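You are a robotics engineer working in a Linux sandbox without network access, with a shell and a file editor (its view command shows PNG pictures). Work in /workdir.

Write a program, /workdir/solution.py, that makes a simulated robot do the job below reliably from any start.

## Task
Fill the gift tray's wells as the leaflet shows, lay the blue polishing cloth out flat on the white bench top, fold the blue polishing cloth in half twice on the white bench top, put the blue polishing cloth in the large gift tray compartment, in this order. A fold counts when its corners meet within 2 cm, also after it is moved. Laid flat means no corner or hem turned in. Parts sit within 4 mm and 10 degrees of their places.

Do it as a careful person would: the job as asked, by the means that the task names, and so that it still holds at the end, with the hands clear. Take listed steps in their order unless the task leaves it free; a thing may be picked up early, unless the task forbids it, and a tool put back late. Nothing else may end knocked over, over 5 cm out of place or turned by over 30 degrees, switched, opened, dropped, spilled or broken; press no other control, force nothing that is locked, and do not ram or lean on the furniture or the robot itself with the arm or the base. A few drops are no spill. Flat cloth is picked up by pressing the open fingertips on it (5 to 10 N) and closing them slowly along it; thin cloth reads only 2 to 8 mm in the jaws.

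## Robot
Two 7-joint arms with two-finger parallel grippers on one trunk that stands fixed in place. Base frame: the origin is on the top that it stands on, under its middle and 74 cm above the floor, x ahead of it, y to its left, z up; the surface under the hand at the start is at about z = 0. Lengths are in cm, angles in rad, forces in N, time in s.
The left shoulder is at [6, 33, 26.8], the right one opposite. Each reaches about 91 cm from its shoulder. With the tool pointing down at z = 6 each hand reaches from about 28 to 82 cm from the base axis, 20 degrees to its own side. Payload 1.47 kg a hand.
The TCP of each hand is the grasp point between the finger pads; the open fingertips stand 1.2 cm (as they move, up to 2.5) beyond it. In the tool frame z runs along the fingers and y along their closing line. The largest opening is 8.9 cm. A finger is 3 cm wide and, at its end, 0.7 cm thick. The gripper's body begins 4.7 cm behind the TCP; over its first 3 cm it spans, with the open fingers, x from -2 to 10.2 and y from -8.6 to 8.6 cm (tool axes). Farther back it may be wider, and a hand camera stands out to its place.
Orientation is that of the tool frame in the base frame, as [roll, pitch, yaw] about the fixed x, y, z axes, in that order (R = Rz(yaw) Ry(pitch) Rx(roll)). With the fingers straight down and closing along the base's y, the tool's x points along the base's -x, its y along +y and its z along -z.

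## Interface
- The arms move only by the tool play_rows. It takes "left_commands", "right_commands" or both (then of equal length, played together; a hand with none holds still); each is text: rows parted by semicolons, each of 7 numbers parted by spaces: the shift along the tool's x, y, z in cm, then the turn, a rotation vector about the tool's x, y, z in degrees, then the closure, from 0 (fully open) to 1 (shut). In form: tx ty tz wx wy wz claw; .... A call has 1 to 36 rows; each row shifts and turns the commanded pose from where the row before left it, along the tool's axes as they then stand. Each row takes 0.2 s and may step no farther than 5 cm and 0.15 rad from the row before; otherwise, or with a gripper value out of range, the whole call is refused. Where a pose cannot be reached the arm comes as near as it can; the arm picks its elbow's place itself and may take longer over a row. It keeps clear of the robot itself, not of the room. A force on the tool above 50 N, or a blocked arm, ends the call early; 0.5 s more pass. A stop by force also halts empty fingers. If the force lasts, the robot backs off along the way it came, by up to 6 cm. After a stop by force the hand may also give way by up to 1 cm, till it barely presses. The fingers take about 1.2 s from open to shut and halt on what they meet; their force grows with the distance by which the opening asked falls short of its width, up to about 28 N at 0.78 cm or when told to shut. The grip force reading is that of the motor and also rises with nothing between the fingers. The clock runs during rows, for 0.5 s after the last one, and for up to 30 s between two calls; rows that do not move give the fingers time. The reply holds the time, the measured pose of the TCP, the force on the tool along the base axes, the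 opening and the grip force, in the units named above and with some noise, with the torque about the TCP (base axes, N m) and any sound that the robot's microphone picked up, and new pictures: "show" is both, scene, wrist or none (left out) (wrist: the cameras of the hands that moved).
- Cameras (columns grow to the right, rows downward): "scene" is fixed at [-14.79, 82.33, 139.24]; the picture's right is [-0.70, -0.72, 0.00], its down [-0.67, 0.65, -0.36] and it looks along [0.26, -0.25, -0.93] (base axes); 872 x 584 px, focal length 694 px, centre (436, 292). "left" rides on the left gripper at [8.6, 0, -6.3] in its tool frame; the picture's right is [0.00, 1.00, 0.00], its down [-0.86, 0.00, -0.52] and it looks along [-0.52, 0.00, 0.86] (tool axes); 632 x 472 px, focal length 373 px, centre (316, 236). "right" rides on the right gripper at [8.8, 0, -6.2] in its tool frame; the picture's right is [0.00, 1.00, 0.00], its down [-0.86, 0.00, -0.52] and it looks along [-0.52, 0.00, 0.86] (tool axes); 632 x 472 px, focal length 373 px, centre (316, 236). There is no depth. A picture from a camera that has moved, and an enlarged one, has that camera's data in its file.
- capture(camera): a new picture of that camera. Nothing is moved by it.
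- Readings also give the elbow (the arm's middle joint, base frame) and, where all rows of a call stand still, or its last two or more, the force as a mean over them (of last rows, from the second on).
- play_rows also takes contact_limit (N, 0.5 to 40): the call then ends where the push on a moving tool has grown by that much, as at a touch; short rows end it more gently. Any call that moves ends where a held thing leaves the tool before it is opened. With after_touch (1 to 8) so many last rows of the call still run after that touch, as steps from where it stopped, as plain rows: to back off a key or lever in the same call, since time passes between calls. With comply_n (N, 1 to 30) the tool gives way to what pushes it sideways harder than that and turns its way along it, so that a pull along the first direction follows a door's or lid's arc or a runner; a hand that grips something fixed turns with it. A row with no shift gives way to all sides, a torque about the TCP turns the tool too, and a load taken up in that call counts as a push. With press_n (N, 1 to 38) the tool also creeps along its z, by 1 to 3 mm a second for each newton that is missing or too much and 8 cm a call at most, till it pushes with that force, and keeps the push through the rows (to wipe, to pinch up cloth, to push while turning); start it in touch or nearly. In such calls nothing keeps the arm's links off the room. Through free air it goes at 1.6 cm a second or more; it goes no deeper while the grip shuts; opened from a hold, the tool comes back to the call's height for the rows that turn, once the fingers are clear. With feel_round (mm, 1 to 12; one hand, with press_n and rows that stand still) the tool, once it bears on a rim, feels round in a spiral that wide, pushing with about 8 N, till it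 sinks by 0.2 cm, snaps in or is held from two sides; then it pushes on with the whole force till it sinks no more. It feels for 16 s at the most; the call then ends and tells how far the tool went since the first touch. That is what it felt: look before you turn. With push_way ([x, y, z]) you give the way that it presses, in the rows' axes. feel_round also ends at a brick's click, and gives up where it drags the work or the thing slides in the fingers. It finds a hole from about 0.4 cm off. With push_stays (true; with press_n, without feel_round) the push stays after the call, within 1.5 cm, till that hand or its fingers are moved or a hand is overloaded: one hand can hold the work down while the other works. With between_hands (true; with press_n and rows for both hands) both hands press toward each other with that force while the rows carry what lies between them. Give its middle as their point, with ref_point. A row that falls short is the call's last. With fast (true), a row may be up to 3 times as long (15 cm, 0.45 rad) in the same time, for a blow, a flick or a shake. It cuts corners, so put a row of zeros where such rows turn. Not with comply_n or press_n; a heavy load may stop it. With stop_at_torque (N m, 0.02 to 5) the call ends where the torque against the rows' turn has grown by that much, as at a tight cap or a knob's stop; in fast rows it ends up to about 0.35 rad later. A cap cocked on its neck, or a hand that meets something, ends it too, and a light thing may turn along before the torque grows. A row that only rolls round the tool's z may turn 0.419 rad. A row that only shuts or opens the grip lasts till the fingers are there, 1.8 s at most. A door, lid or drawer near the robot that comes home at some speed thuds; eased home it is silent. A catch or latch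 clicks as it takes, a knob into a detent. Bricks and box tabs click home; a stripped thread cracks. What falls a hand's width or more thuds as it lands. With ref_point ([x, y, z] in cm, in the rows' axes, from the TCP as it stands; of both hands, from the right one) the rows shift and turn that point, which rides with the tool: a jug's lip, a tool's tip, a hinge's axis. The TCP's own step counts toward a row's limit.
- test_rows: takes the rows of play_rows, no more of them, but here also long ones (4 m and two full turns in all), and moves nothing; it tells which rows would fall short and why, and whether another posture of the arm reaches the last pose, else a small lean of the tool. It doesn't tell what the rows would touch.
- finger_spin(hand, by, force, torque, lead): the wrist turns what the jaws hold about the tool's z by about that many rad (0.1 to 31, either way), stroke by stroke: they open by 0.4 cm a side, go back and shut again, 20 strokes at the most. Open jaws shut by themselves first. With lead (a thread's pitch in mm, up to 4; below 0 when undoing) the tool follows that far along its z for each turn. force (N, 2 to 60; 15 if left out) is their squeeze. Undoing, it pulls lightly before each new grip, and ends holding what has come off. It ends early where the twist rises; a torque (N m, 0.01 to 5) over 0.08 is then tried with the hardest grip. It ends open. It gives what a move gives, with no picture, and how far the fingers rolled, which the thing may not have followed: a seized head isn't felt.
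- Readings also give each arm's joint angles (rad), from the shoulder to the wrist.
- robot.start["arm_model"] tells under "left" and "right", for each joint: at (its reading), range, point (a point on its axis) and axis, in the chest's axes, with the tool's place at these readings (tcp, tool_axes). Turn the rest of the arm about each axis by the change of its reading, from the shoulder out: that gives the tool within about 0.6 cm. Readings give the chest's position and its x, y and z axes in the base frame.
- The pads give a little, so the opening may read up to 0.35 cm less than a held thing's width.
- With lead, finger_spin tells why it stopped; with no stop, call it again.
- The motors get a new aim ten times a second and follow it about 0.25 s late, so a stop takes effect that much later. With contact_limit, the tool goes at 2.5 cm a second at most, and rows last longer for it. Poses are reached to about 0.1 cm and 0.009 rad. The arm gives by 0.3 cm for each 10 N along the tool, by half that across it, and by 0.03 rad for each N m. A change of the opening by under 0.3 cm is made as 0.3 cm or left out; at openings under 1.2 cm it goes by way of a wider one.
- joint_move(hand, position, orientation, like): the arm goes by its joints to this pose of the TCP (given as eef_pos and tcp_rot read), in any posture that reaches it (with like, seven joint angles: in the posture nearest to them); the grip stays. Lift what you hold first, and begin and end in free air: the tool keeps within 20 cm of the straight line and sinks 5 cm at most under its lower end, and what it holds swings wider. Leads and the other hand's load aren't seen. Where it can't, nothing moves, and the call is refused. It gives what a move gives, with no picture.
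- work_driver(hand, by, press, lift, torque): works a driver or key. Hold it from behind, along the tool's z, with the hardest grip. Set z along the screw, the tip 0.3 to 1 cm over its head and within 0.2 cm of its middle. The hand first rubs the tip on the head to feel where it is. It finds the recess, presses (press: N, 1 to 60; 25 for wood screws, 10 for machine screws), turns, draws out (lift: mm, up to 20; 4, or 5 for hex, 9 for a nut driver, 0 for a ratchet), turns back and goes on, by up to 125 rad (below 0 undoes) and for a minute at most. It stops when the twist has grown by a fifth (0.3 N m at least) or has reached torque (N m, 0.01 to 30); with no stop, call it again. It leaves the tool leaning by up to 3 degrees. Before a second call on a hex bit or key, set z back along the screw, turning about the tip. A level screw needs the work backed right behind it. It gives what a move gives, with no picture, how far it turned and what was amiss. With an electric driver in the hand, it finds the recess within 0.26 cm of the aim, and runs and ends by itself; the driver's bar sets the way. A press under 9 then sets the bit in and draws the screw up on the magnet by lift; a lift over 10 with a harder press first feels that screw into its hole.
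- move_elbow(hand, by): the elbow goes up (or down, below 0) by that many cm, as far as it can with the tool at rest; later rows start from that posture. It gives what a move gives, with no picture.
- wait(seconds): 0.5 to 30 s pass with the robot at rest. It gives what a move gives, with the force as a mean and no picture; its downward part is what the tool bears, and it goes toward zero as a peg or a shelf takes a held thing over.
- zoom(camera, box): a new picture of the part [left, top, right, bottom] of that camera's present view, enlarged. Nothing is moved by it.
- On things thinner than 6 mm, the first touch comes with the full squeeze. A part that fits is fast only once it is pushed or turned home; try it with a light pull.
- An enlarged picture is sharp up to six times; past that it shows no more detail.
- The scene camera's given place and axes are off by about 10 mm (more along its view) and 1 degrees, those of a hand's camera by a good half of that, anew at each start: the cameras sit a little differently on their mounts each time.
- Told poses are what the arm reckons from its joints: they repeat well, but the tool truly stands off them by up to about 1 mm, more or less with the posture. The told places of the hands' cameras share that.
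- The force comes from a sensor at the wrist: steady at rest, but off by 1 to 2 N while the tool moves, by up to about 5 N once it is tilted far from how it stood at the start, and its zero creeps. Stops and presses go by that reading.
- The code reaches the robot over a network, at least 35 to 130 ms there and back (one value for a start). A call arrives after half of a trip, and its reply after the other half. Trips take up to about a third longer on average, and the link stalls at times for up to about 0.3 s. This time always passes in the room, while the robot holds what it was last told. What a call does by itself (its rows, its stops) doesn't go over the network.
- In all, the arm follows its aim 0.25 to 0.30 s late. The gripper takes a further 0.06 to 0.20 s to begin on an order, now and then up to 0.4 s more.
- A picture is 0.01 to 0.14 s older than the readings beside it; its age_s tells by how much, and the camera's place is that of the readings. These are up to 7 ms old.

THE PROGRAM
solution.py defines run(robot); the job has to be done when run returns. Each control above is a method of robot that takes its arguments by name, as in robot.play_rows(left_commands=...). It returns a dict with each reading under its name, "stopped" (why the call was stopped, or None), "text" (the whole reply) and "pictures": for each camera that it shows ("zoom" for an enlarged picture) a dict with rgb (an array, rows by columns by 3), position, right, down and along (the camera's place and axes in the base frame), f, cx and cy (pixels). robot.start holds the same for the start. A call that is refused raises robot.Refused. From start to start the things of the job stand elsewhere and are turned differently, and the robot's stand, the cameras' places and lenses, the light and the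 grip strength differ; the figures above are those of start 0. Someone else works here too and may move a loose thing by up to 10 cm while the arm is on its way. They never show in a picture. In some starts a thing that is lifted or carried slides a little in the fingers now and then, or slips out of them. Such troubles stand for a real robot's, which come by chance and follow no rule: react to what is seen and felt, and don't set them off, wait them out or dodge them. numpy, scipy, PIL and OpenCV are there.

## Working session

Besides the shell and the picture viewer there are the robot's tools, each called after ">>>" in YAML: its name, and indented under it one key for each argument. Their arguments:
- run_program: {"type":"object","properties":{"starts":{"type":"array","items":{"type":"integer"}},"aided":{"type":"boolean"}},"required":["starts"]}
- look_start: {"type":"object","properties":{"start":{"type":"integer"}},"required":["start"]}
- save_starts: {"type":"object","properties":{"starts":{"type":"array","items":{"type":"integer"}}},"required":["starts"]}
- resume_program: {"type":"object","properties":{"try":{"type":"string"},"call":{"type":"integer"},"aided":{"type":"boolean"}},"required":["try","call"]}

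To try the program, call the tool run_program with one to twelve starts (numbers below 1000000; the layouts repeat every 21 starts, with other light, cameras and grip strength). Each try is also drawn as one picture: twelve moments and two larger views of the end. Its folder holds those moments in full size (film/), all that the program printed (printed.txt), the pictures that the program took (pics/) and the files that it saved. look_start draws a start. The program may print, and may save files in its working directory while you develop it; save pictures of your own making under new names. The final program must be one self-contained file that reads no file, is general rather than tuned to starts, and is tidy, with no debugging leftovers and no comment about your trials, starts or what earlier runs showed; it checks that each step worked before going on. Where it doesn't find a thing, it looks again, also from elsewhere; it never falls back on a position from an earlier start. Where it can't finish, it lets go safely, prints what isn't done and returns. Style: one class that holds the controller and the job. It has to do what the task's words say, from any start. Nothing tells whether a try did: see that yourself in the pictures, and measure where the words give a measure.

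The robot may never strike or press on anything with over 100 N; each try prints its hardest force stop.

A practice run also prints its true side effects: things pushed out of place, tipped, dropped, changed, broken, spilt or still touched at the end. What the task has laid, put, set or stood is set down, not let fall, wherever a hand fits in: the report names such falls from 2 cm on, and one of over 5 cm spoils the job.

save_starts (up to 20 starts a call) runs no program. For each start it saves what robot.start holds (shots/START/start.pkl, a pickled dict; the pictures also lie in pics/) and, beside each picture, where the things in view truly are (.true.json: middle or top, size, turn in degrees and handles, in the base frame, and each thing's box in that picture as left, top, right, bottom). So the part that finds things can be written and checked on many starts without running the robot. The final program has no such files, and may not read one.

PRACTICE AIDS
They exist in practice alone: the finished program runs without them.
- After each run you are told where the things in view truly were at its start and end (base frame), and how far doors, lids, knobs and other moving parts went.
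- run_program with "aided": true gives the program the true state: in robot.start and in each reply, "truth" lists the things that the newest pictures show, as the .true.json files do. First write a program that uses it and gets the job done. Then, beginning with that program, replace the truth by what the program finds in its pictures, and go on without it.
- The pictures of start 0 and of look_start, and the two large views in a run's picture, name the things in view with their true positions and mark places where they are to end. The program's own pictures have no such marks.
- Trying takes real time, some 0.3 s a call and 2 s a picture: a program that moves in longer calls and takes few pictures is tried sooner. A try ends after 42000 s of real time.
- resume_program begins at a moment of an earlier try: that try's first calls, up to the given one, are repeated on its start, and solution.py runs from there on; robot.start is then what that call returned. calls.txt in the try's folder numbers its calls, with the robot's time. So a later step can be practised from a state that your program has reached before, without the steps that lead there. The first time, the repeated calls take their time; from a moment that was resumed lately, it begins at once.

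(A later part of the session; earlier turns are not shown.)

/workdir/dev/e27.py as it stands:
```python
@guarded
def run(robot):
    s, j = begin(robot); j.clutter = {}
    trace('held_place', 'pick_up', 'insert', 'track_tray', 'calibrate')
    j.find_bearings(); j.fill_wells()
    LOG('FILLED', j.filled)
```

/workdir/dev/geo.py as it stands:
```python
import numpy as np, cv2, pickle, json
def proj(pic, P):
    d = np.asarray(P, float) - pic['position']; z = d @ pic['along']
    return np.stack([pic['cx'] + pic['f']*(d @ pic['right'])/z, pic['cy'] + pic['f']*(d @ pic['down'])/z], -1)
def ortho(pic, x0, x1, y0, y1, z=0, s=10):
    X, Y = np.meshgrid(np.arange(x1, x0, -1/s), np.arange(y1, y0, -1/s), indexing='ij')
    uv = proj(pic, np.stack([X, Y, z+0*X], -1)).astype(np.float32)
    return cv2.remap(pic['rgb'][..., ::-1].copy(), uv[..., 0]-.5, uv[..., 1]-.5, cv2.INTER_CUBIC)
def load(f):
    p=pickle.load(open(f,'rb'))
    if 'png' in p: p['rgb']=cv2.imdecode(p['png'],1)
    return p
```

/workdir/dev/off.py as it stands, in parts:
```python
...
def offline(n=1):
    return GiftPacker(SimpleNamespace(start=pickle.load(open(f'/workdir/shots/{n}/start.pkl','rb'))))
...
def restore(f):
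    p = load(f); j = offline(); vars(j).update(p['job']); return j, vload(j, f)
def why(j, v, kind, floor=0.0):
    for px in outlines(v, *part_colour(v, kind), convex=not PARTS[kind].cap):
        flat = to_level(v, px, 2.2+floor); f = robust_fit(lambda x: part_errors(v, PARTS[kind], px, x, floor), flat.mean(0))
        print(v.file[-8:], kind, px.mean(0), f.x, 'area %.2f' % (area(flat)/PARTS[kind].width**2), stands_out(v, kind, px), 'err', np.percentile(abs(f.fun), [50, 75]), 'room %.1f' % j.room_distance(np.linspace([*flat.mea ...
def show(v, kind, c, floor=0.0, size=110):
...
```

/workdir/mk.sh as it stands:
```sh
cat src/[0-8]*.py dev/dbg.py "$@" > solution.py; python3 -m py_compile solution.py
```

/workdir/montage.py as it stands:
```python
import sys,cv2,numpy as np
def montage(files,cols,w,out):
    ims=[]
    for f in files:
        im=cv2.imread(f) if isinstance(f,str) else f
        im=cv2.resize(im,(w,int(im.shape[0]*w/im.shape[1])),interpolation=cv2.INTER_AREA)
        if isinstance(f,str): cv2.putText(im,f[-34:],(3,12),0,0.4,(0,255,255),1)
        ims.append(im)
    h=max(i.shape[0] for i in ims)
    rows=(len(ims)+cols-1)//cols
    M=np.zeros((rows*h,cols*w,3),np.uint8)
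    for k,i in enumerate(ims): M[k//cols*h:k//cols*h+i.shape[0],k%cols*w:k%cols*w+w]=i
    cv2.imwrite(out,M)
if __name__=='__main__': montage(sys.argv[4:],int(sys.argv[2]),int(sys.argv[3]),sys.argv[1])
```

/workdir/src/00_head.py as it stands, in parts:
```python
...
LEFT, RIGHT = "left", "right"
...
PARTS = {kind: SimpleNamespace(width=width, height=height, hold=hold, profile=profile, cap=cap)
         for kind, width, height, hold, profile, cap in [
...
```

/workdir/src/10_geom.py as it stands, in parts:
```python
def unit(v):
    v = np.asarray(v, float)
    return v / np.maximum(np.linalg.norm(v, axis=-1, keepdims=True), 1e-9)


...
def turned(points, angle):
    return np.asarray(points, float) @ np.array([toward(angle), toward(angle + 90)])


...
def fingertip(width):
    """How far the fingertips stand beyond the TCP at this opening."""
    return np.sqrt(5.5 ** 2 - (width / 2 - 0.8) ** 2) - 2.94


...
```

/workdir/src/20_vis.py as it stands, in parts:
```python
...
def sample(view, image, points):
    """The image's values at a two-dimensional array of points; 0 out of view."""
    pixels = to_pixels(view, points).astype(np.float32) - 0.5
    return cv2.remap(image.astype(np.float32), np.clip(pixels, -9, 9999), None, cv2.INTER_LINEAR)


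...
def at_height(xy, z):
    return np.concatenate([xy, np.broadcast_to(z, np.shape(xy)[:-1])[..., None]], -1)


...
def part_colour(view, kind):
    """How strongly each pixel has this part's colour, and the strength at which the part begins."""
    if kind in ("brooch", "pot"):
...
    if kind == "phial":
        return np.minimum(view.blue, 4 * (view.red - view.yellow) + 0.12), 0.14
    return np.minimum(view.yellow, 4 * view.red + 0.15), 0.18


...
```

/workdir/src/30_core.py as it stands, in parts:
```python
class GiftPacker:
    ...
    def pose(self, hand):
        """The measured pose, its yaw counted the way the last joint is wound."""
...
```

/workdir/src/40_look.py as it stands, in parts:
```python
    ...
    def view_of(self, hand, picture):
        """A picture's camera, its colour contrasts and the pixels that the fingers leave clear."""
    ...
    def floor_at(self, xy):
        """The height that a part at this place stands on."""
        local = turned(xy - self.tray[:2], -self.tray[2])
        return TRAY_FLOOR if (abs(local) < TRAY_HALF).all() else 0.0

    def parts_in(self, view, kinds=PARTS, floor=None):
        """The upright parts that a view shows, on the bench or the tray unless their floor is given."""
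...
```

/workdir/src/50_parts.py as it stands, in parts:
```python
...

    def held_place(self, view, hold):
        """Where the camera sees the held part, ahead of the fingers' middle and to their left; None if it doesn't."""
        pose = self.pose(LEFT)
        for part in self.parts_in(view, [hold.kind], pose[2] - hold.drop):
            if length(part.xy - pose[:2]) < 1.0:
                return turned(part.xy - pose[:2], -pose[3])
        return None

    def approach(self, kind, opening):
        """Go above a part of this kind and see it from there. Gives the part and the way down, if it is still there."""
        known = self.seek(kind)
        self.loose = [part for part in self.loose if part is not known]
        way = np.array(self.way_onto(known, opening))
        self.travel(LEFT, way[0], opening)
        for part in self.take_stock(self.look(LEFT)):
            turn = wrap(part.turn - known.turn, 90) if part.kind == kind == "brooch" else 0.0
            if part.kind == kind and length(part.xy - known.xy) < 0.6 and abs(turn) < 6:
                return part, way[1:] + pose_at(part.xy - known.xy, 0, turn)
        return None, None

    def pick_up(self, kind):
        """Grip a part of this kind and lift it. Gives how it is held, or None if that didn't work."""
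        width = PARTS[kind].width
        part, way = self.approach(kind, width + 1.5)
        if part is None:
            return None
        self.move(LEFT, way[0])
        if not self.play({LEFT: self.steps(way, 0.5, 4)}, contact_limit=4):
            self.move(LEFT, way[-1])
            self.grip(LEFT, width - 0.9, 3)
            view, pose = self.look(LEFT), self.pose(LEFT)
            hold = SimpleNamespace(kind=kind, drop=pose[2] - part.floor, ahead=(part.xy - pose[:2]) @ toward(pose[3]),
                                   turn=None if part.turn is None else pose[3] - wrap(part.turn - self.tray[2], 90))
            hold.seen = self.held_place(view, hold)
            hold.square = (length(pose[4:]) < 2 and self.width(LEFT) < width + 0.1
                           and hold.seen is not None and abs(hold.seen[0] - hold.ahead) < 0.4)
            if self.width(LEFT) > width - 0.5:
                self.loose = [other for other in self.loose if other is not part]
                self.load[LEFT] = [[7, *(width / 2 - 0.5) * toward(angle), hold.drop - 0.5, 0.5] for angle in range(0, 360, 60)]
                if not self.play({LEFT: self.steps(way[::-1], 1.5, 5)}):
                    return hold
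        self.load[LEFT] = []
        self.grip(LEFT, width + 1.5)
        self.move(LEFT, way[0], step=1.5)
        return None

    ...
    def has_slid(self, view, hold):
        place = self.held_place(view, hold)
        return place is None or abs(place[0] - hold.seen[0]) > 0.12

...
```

```bash
cd /workdir && cat > tmp/w7.py <<'E'
exec(open('dev/off.py').read()); import re; I=[]
for n in re.findall(r'#(\d+) cap left fill_wells>g>pick_up>look',open('runs/046_start0/log.txt').read())[:3]:
    j,v=restore(f'runs/046_start0/c{int(n):03d}.pkl'); fl=j.floor_at(j.pose(LEFT)[:2]); why(j,v,'brooch',fl); I.append(show(v,'brooch',j.pose(LEFT)[:2],fl,160)); print(v.red[300:390:4,322])
# in-hand pictures of run 007
j=offline(); 
for n,k in ((2,'brooch'),(3,'brooch'),(6,'phial'),(7,'phial'),(10,'pot'),(11,'pot'),(14,'thimble'),(15,'thimble'),(18,'ring'),(19,'ring'),(22,'ring'),(23,'ring')):
    p=load(f'runs/007_start1/c{n:02d}.pkl'); v=j.view_of(LEFT,p); v.rgb=p['rgb']; v.file=f'c{n:03d}.pkl'
    c=p['position'][:2]+8.6*unit(p['along'][:2]); fl=p['position'][2]-6.3-fingertip(PARTS[k].width)-{'phial':2.2}.get(k,PARTS[k].hold); I.append(show(v,k,c,fl,200))
montage(I,5,300,'tmp/a.png')
E
python3 tmp/w7.py | head -20
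```

```text
c033.pkl brooch [318.75 341.73] [10.31 95.38] area 0.30 True err [0.03 0.24] room 7.6
[0.01 0.01 0.02 0.03 0.46 0.55 0.64 0.66 0.65 0.63 0.65 0.67 0.63 0.44 0.37 0.34 0.31 0.26 0.23 0.17 0.09 0.01 0.  ]
c049.pkl brooch [346.51 394.85] [15.91 81.99] area 0.07 False err [0.26 0.42] room 20.9
c049.pkl brooch [162.03 371.42] [22.63 83.46] area 0.36 False err [0.18 0.34] room 18.2
c049.pkl brooch [124.42 334.87] [24.85 82.78] area 0.05 False err [0.14 0.42] room 17.0
c049.pkl brooch [318.67 343.04] [18.76 80.32] area 0.33 True err [0.04 0.19] room 21.8
c049.pkl brooch [198.06 322.08] [21.52 80.93] area 0.11 False err [0.21 0.61] room 18.7
c049.pkl brooch [113.36 270.9 ] [24.02 80.98] area 0.04 False err [0.14 0.39] room 16.5
c049.pkl brooch [295.9  152.81] [21.76 76.51] area 0.00 False err [0.08 0.09] room 19.4
c049.pkl brooch [377.44 176.11] [19.89 75.65] area 0.13 False err [0.13 0.53] room 21.1
c049.pkl brooch [508.97 213.27] [16.59 73.43] area 1.17 False err [0.63 2.15] room 22.4
c049.pkl brooch [181.7 191.9] [23.69 76.  ] area 1.24 False err [0.87 2.61] room 17.6
c049.pkl brooch [578.51  45.76] [18.08 70.01] area 0.00 False err [0.04 0.05] room 22.4
c049.pkl brooch [558.41  32.96] [18.53 70.01] area 0.00 False err [0.03 0.04] room 22.4
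c049.pkl brooch [539.14  19.87] [18.97 70.02] area 0.00 False err [0.03 0.03] room 22.3
[0.01 0.01 0.01 0.02 0.37 0.56 0.55 0.64 0.65 0.65 0.63 0.65 0.65 0.48 0.43 0.38 0.35 0.31 0.27 0.23 0.13 0.09 0.33]
c065.pkl brooch [370.19 404.22] [16.86 82.58] area 0.01 False err [0.08 0.18] room 21.1
c065.pkl brooch [350.6  395.39] [16.43 82.26] area 0.11 False err [0.14 0.67] room 21.1
c065.pkl brooch [440.48 343.57] [14.95 77.63] area 0.01 False err [0.05 0.07] room 22.4
c065.pkl brooch [153.35 362.77] [22.94 83.16] area 0.49 False err [0.2  0.41] room 17.9
```

View /workdir/tmp/a.png

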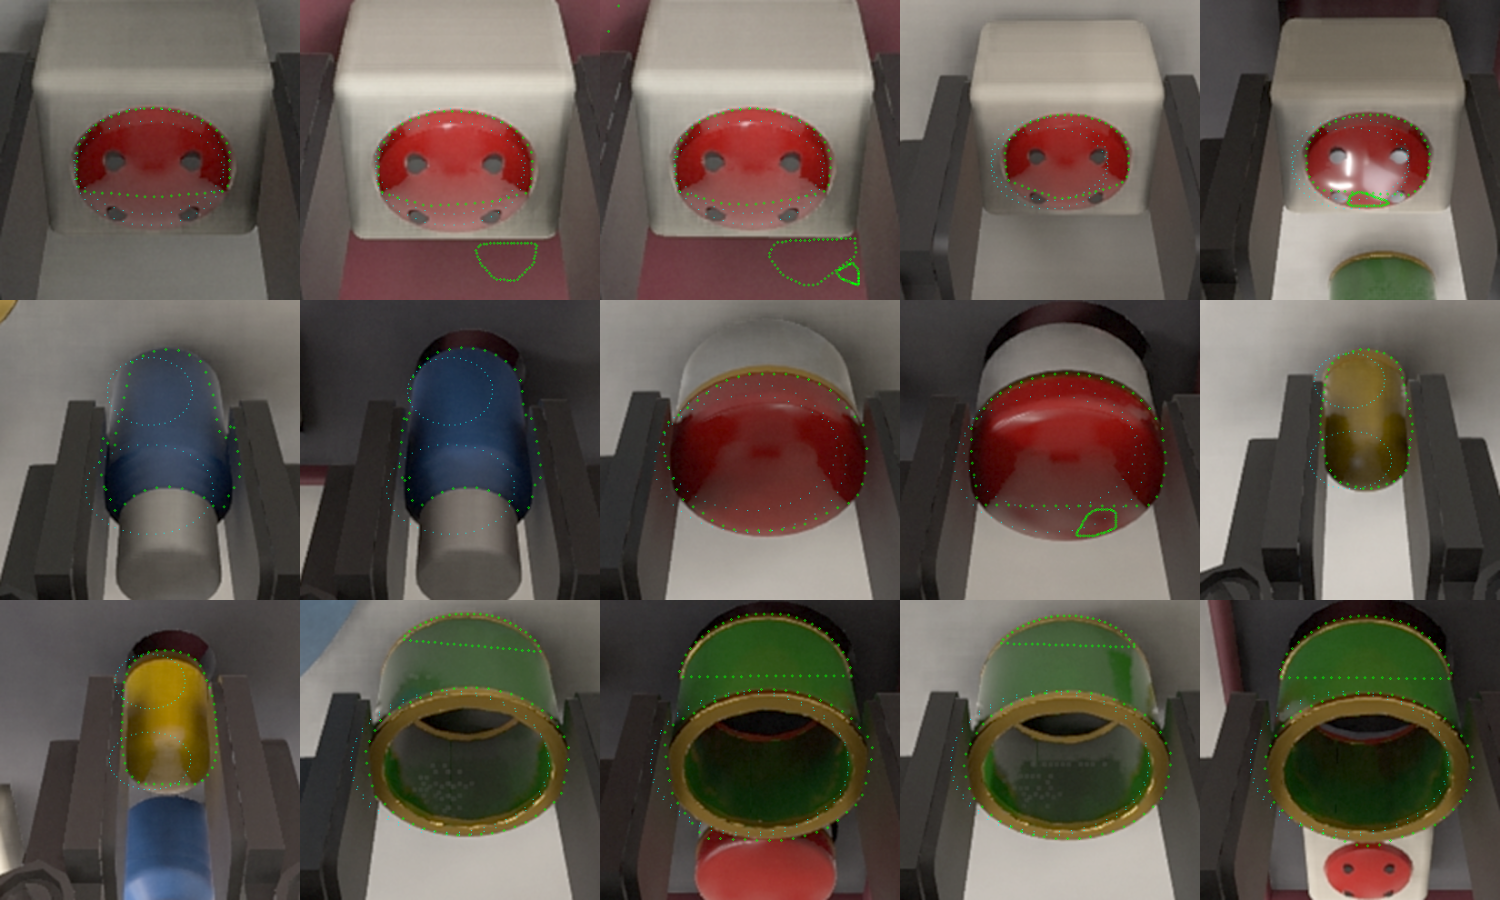

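```bash
cd /workdir && python3 - <<'E'
s=open('src/50_parts.py').read()
a=s.index('    def held_place'); b=s.index('    def approach')
s=s[:a]+'''    def held_place(self, view, hold):
        """How far ahead of the fingers' middle the held part is, by its near edge; None if that isn't seen."""
        pose, shape = self.pose(LEFT), PARTS[hold.kind]
        z, radius = (shape.cap or shape.profile)[0]
        ahead = np.arange(-1.0, 1.0, 0.01)
        strip = pose[:2] + turned(np.dstack(np.meshgrid(ahead - radius, np.linspace(-0.2, 0.2, 9))), pose[3])
        colour, level = part_colour(view, hold.kind)
        shade = sample(view, np.clip(colour / level, 0.5, 1.2), at_height(strip, pose[2] - hold.drop + z)).mean(0)
        rise = np.convolve(np.gradient(shade), np.bartlett(21), "same") * (-1 if shape.cap else 1)
        return ahead[rise.argmax()] if rise.max() > 0.15 else None

'''+s[b:]
s=s.replace("abs(hold.seen[0] - hold.ahead) < 0.4","abs(hold.seen - hold.ahead) < 0.6").replace("abs(place[0] - hold.seen[0])","abs(place - hold.seen)")
open('src/50_parts.py','w').write(s)
E
sh mk.sh dev/tp.py dev/e27.py
```

```text
(no output)
```

>>> run_program:
  starts: [0]

```text
start 0: the program ran to its end; ended at 169 s after 114 calls; force stops 0; side effects: none; picture: runs/047_start0/film.png
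truly, at the start (base frame, cm): gift tray middle [23.1, 80.3, 1.1], turned -88.0 degrees; napkin ring middle [45.9, 43.6, 1.4], turned -110.0 degrees; thimble middle [36.8, 26.2, 1.4], turned -66.0 degrees; napkin ring middle [30.1, 62.7, 1.4], turned -126.0 degrees; pill pot middle [29.4, 32.3, 1.6], turned -116.0 degrees; polish phial middle [34.5, 46.4, 2.6], turned -54.0 degrees; brooch mount middle [10.3, 95.4, 1.3], turned -62.0 degrees; blue polishing cloth middle [19.5, 44.7, 1.6], its own corners [[13.7, 49.4, 0.1], [9.6, 43.4, 1.0], [29.2, 41.0, 0.1], [22.7, 53.4, 0.1]], 26% lying open; white bench top top [29.6, 19.2, 0.0], turned -90.0 degrees; large gift tray compartment top [16.8, 80.1, 0.4], turned -88.0 degrees; yellow t-shirt middle [19.9, -7.1, 3.2], its own corners (two of the hem, then the upper outer ends) [[12.0, -7.5, 0.1], [19.2, -6.7, 0.1], [24.8, -16.9, 0.1], [14.4, 0.6, 0.1]], the middle of its top edge [28.3, -9.3, 0.5], 20% lying open
truly, at the end (base frame, cm): gift tray middle [23.1, 80.4, 1.1], turned -88.0 degrees; napkin ring middle [45.9, 43.6, 1.4], turned -110.0 degrees; napkin ring middle [30.1, 62.7, 1.4], turned -126.0 degrees; pill pot middle [35.6, 87.3, 2.1], turned -116.0 degrees; polish phial middle [35.8, 80.9, 3.1], turned -54.0 degrees; brooch mount middle [36.0, 74.5, 1.8], turned -88.0 degrees; blue polishing cloth middle [19.5, 44.7, 1.6], its own corners [[13.7, 49.4, 0.1], [9.6, 43.4, 1.0], [29.2, 41.0, 0.1], [22.7, 53.4, 0.1]], 26% lying open; large gift tray compartment top [16.8, 80.1, 0.4], turned -88.0 degrees; yellow t-shirt middle [19.9, -7.1, 3.2], its own corners (two of the hem, then the upper outer ends) [[12.0, -7.5, 0.1], [19.2, -6.7, 0.1], [24.8, -16.9, 0.1], [14.4, 0.6, 0.1]], the middle of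 its top edge [28.3, -9.3, 0.5], 20% lying open; leaflet middle [52.0, 72.0, 13.3], turned -88.0 degrees
FAIL RuntimeError('no upright pot was found')
```

```bash
cd /workdir && R=$(ls -dt runs/*/ | head -1); grep -E '   =|FAIL|FILL|!!|lower' $R/log.txt | cut -c1-160 | tail -70
```

```text
   = calibrate True [23.12 80.42  1.73]
   = held_place -0.05 
   = pick_up {kind=brooch drop=3.86 ahead=-0.06 turn=-268.38 seen=-0.05 square=True} 
   = track_tray True [23.15 80.38  1.89]
   = held_place -0.11 
#40 [60s t=59] fill_wells>deliver>g>insert>lower l [36.04 74.5   4.39 92.17 -0.01 -0.29] z=4.39 F=[-0.1 -0.3  0.8] M=[1. 2. 0.] w=3.58 g=25.9 q3,7=0.6,-2.2
   = insert True 
   = held_place 0.06 
   = pick_up {kind=phial drop=4.47 ahead=-0.02 turn=None seen=0.06 square=True} 
   = track_tray True [23.14 80.39  1.84]
   = held_place 0.04 
#61 [91s t=87] fill_wells>deliver>g>insert>lower l [35.81 80.91  5.02 89.87 -0.03  0.06] z=5.02 F=[-0.2  0.   0.5] M=[ 1. -2.  2.] w=2.56 g=24.9 q3,7=0.6,-2.3
   = insert True 
   = held_place -0.20 
   = pick_up {kind=pot drop=4.36 ahead=0.04 turn=None seen=-0.20 square=True} 
   = track_tray True [23.1  80.39  1.86]
   = held_place -0.25 
#82 [129s t=119] fill_wells>deliver>g>insert>lower l [ 35.63  87.25   4.87 105.17  -0.06   0.1 ] z=4.87 F=[ 0.  -0.4  0.5] M=[3. 2. 0.] w=3.97 g=24.6 q3,7=0.1,-
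   = insert True 
FAIL Traceback (most recent call last):
```

```bash
cd /workdir && sed -i 's/return view.red, 0.33/return view.red + 3 * np.minimum(view.yellow, 0), 0.26/' src/20_vis.py; cat > tmp/w7.py <<'E'
exec(open('dev/off.py').read()); import re; I=[]
for f in [f'runs/047_start0/c{n:03d}.pkl' for n in (87,90,96,105)]+['runs/046_start0/c043.pkl']:
    j,v=restore(f); print([(p.kind,round(p.error,2)) for p in j.parts_in(v)]); s,l=part_colour(v,'pot'); im=v.rgb[...,::-1].copy(); im[s>l]=(0,255,0); im[(s>0.7*l)&(s<=l)]=(255,0,0); I.append(im)
montage(I,3,480,'tmp/a.png')
E
python3 tmp/w7.py
```

```text
[]
[('brooch', np.float64(0.05)), ('ring', np.float64(0.12)), ('ring', np.float64(0.04))]
[('brooch', np.float64(0.03)), ('ring', np.float64(0.04))]
[('brooch', np.float64(0.03)), ('ring', np.float64(0.04))]
[('brooch', np.float64(0.08))]
```

View /workdir/tmp/a.png

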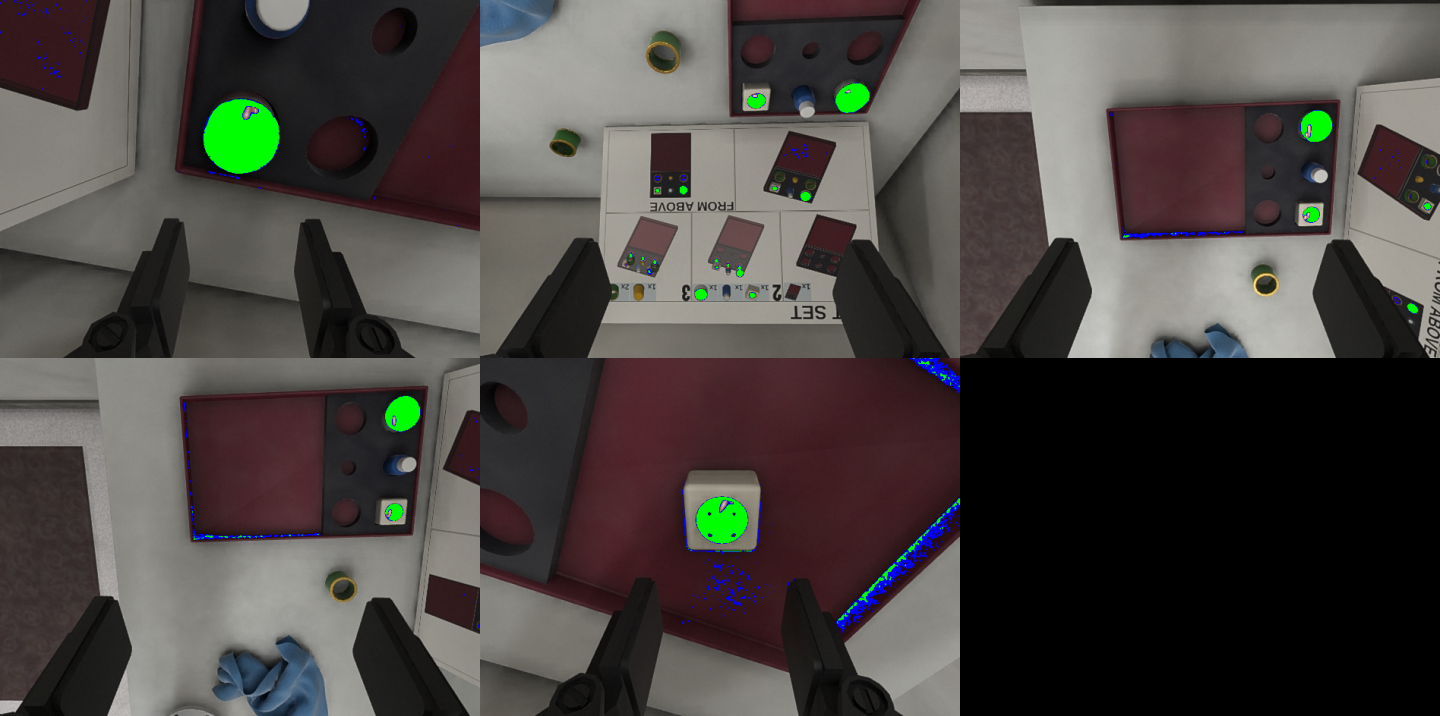

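```bash
cd /workdir && ls && cat mk.sh && wc -l src/* dev/* && cat src/00_head.py src/10_geom.py
```

```text
__pycache__
dev
l.sh
mk.sh
montage.py
pics
runs
shots
solution.py
src
start0
tab.py
tmp
v.sh
cat src/[0-8]*.py dev/dbg.py "$@" > solution.py; python3 -m py_compile solution.py
   62 src/00_head.py
  116 src/10_geom.py
  200 src/20_vis.py
  185 src/30_core.py
   84 src/40_look.py
  212 src/50_parts.py
   41 dev/ba.py
   98 dev/base.py
    6 dev/chk.py
    9 dev/crop.py
   56 dev/dbg.py
   21 dev/e1.py
   12 dev/e10.py
    6 dev/e11.py
   12 dev/e12.py
   16 dev/e13.py
   15 dev/e14.py
   12 dev/e15.py
   18 dev/e16.py
   13 dev/e17.py
   14 dev/e18.py
   19 dev/e19.py
   13 dev/e2.py
   10 dev/e20.py
   16 dev/e21.py
   20 dev/e22.py
   16 dev/e23.py
   15 dev/e24.py
   20 dev/e25.py
   18 dev/e26.py
    6 dev/e27.py
   20 dev/e3.py
   27 dev/e4.py
    8 dev/e5.py
    7 dev/e6.py
    9 dev/e7.py
    8 dev/e8.py
    8 dev/e9.py
   12 dev/geo.py
   20 dev/o.py
   27 dev/off.py
    9 dev/raw.py
  127 dev/tp.py
 1643 total
"""Pack a gift set: seat six parts in the tray, then spread, fold and stow the cloth.

Lengths are in cm and angles in degrees. A hand pose is the vector
[x, y, z, yaw, lean_x, lean_y]: yaw is the heading that the hand's camera looks along,
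and lean is the way and the angle by which the wrist leans from upright.
"""
from types import SimpleNamespace

import cv2
import numpy as np
from scipy.optimize import least_squares
from scipy.spatial.transform import Rotation

# The robot.
LEFT, RIGHT = "left", "right"
OTHER = {LEFT: RIGHT, RIGHT: LEFT}
SHOULDER = {LEFT: np.array([6.0, 33.0, 26.8]), RIGHT: np.array([6.0, -33.0, 26.8])}
LINKS = np.array([[0, 0, 0], [0, 0, 0], [0, 0, 29.3], [5.25, 0, 0], [-7.75, 0, 34.26], [0, 0, 0], [-7.6, 0, 9.7], [0, 0, 14.98]])
JOINT_SENSE = {LEFT: np.array([-1, 1, -1, 1, -1, 1, -1]), RIGHT: np.ones(7)}
JOINT_RANGE = np.array([[-3.0, -2.0, -3.0, 0.6, -3.0, -1.6, -2.9], [3.0, 2.0, 3.0, 3.15, 3.0, 3.0, 2.9]])
ARM_SPHERES = [  # link, centre in that link's frame, radius
    [3, 0, -2, 0, 7.5], [3, -7.75, -2, 1.3, 6.0], [3, -7.75, 0, 8.3, 5.2], [3, -7.75, 0, 12, 5.0],
    [4, 0, 0, -19, 5.0], [4, 0, -1, -16, 4.8], [4, 0, -2, -13, 4.8], [4, 0, -3.5, -10, 4.7], [4, 0, -5, -7, 4.6],
    [4, 0, -5, -3.5, 4.6], [4, 0, -5, 0, 4.6], [5, 0, 0, 0, 4.8], [5, -3.8, 0, 0, 4.6],
    [7, 0, 0, -27, 4.4], [7, 0, 0, -23.5, 4.4], [7, 0, 0, -20, 4.4], [7, 0, 0, -16, 4.4],
    [7, 0, -2, -11, 4.0], [7, 0, 2, -11, 4.0], [7, 5.5, 0, -10, 1.5], [7, 8.7, 0, -6.3, 2.3]]
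OPEN = 8.9

# The fixed room: walls and the window sill that overhangs the bench.
BACK_WALL_X, SIDE_WALL_Y, FRONT_EDGE_X = 63.6, 103.0, -4.4
SILL = np.array([[42.0, -200.0, 36.3], [70.0, 29.7, 39.6]])

# The leaflet's dark drawings, as [leftward, up its slope] from the middle of its foot.
LEAFLET_SLOPE = np.array([0.454, 0.0, 0.891])
LEAFLET_DRAWINGS = np.array([[[11.5, 12.9], [4.4, 11.0], [8.5, 1.5], [15.8, 4.0]],
                             [[-6.8, 11.7], [-13.1, 11.7], [-13.1, 1.3], [-6.8, 1.3]],
                             [[14.3, 24.2], [8.7, 22.8], [12.2, 14.6], [17.8, 16.2]]])

# The tray, in its own frame: x points from the large compartment to the wells.
TRAY_HALF, TRAY_RIM, FOAM_TOP, TRAY_FLOOR = np.array([16.25, 10.0]), 2.2, 1.52, 0.45
COMPARTMENT = np.array([-6.25, 0.0])

# The leaflet's plan in the order of its steps: the part, its well's middle and half its width.
WELLS = [SimpleNamespace(kind=kind, xy=np.array(xy), half=half) for kind, xy, half in [
    ("brooch", (12.7, -6.4), 1.87), ("phial", (12.7, 0.0), 1.37), ("pot", (12.7, 6.4), 2.1),
    ("thimble", (6.6, 0.0), 1.04), ("ring", (6.6, 6.4), 2.1), ("ring", (6.6, -6.4), 2.1)]]

# Each part's size, how high on it the fingertips go, and the [z, radius] outlines
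# of its coloured piece and of a cap that hides some of that.
PARTS = {kind: SimpleNamespace(width=width, height=height, hold=hold, profile=profile, cap=cap)
         for kind, width, height, hold, profile, cap in [
    ("brooch", 3.6, 2.5, 1.4, [[2.28, 1.17], [2.52, 1.14]], None),
    ("phial", 2.6, 5.2, 1.9, [[0.0, 1.05], [3.2, 1.27]], [[3.82, 0.92], [5.1, 0.95]]),
    ("pot", 4.0, 3.1, 1.95, [[2.05, 1.82], [2.55, 1.94]], None),
    ("thimble", 2.0, 2.7, 1.4, [[-0.2, 0.84], [2.3, 0.82]], None),
    ("ring", 4.0, 2.8, 1.95, [[2.52, 2.01], [2.6, 2.01]], None)]}
CARRY_LIFT = 4.6

# Where the hands wait and look from, and how far aside they go to look again.
RIGHT_READY = np.array([27.0, -4.0, 26.0, -120.0, 0.0, 0.0])
SURVEY_POSES = [[22, 70, 32, 0, -22, 0], [32, 52, 34, -90, 0, -18], [20, 83, 34, -90, 0, -18]]
NUDGES = [(0.0, 0.0), (-5.0, -9.0), (6.0, -3.0)]


def unit(v):
    v = np.asarray(v, float)
    return v / np.maximum(np.linalg.norm(v, axis=-1, keepdims=True), 1e-9)


def length(v):
    return np.linalg.norm(v, axis=-1)


def heading(v):
    v = np.asarray(v, float)
    return np.degrees(np.arctan2(v[..., 1], v[..., 0]))


def toward(angle):
    return np.stack([np.cos(np.radians(angle)), np.sin(np.radians(angle))], -1)


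def wrap(angle, period=360.0):
    return (angle + period / 2) % period - period / 2


def turned(points, angle):
    return np.asarray(points, float) @ np.array([toward(angle), toward(angle + 90)])


def pose_at(xy, z, yaw, lean=(0.0, 0.0)):
    return np.array([xy[0], xy[1], z, yaw, lean[0], lean[1]], float)


def raised(pose, z):
    return pose_at(pose, z, pose[3], pose[4:])


def axes_of(poses):
    """The tool's axes (as columns) for one pose or an array of them."""
    poses = np.asarray(poses, float)
    zero = np.zeros_like(poses[..., 0])
    lean = Rotation.from_rotvec(np.stack([-poses[..., 5], poses[..., 4], zero], -1), degrees=True)
    spin = Rotation.from_rotvec(np.stack([zero, zero, poses[..., 3]], -1), degrees=True)
    return (lean * spin).as_matrix() * [-1.0, 1.0, -1.0]


def pose_of(position, axes):
    up = -axes[:, 2]
    lean = unit(up[:2]) * np.degrees(np.arctan2(length(up[:2]), up[2]))
    spin = axes_of(pose_at(position, 0, 0, lean)).T @ axes
    return pose_at(position, position[2], -heading(spin[:, 0]), lean)


def fingertip(width):
    """How far the fingertips stand beyond the TCP at this opening."""
    return np.sqrt(5.5 ** 2 - (width / 2 - 0.8) ** 2) - 2.94


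def tip_pose(xy, z, yaw, lean=(0.0, 0.0), width=0.2):
    """The pose that has the middle of the fingertips at this place."""
    pose = pose_at(xy, z, yaw, lean)
    pose[:3] -= fingertip(width) * axes_of(pose)[:, 2]
    return pose


def shifted(pose, xy=(0.0, 0.0), z=0.0):
    return pose + pose_at(xy, z, 0.0)


def box_distance(points, low, high):
    """Signed distance to an axis-parallel box."""
    beyond = np.maximum(np.asarray(low) - points, points - np.asarray(high))
    return length(np.maximum(beyond, 0)) + np.minimum(beyond.max(-1), 0)


def link_frames(hand, joints):
    """The origin and the axes of each link and, last, of the tool."""
    origin, frame = SHOULDER[hand], np.eye(3)
    origins, frames = [], []
    for index, (offset, angle) in enumerate(zip(LINKS, np.r_[joints * JOINT_SENSE[hand], np.pi])):
        c, s = np.cos(angle), np.sin(angle)
        origin = origin + frame @ offset
        frame = frame @ ([[c, 0, s], [0, 1, 0], [-s, 0, c]] if index in (1, 3, 5) else [[c, -s, 0], [s, c, 0], [0, 0, 1]])
        origins.append(origin)
        frames.append(frame)
    return np.array(origins), np.array(frames)


def sweep(hand, joints, poses, width, load):
    """Foresee the arm on its way through the poses, turning its joints as little as it can.

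    Gives the spheres that cover it at each pose, and how much room its joints have left.
    """
    tip, half = fingertip(width), width / 2
    spheres = ARM_SPHERES + load
    for side in (-1, 1):
        spheres += [[7, x, side * (half + 0.3), tip - 0.5, 0.5] for x in (-1.1, 0, 1.1)]
        spheres += [[7, x, side * (half + 0.5), tip - 2.2, 0.8] for x in (-0.8, 0.8)]
        spheres += [[7, 0, side * (half + 0.9), tip - 4.4, 1.6], [7, 0, side * (half + 2.2), tip - 7, 2.0]]
    spheres = np.array(spheres) * [1, 1, JOINT_SENSE[hand][0], 1, 1]
    link = spheres[:, 0].astype(int)
    joints = np.array(joints)
    origins, frames = link_frames(hand, joints)
    centres, room = [], []
    for pose, axes in zip(poses, axes_of(poses)):
        for _ in range(4):
            hinges = frames[range(7), :, [2, 1, 2, 1, 2, 1, 2]] * JOINT_SENSE[hand][:, None]
            jacobian = np.c_[np.cross(hinges, origins[7] - origins[:7]), 20 * hinges].T
            error = np.r_[pose[:3] - origins[7], 10 * np.cross(frames[7].T, axes.T).sum(0)]
            joints += jacobian.T @ np.linalg.solve(jacobian @ jacobian.T + 0.5 * np.eye(6), error)
            origins, frames = link_frames(hand, joints)
            short = length(pose[:3] - origins[7])
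            if short < 0.2:
                break
        centres.append(origins[link] + np.einsum("nij,nj->ni", frames[link], spheres[:, 1:4]))
        room.append(-short if short > 0.5 else 12 * min(*(joints - JOINT_RANGE[0]), *(JOINT_RANGE[1] - joints)))
    return SimpleNamespace(centres=np.array(centres), radii=spheres[:, 4], room=np.array(room), joints=joints)
```

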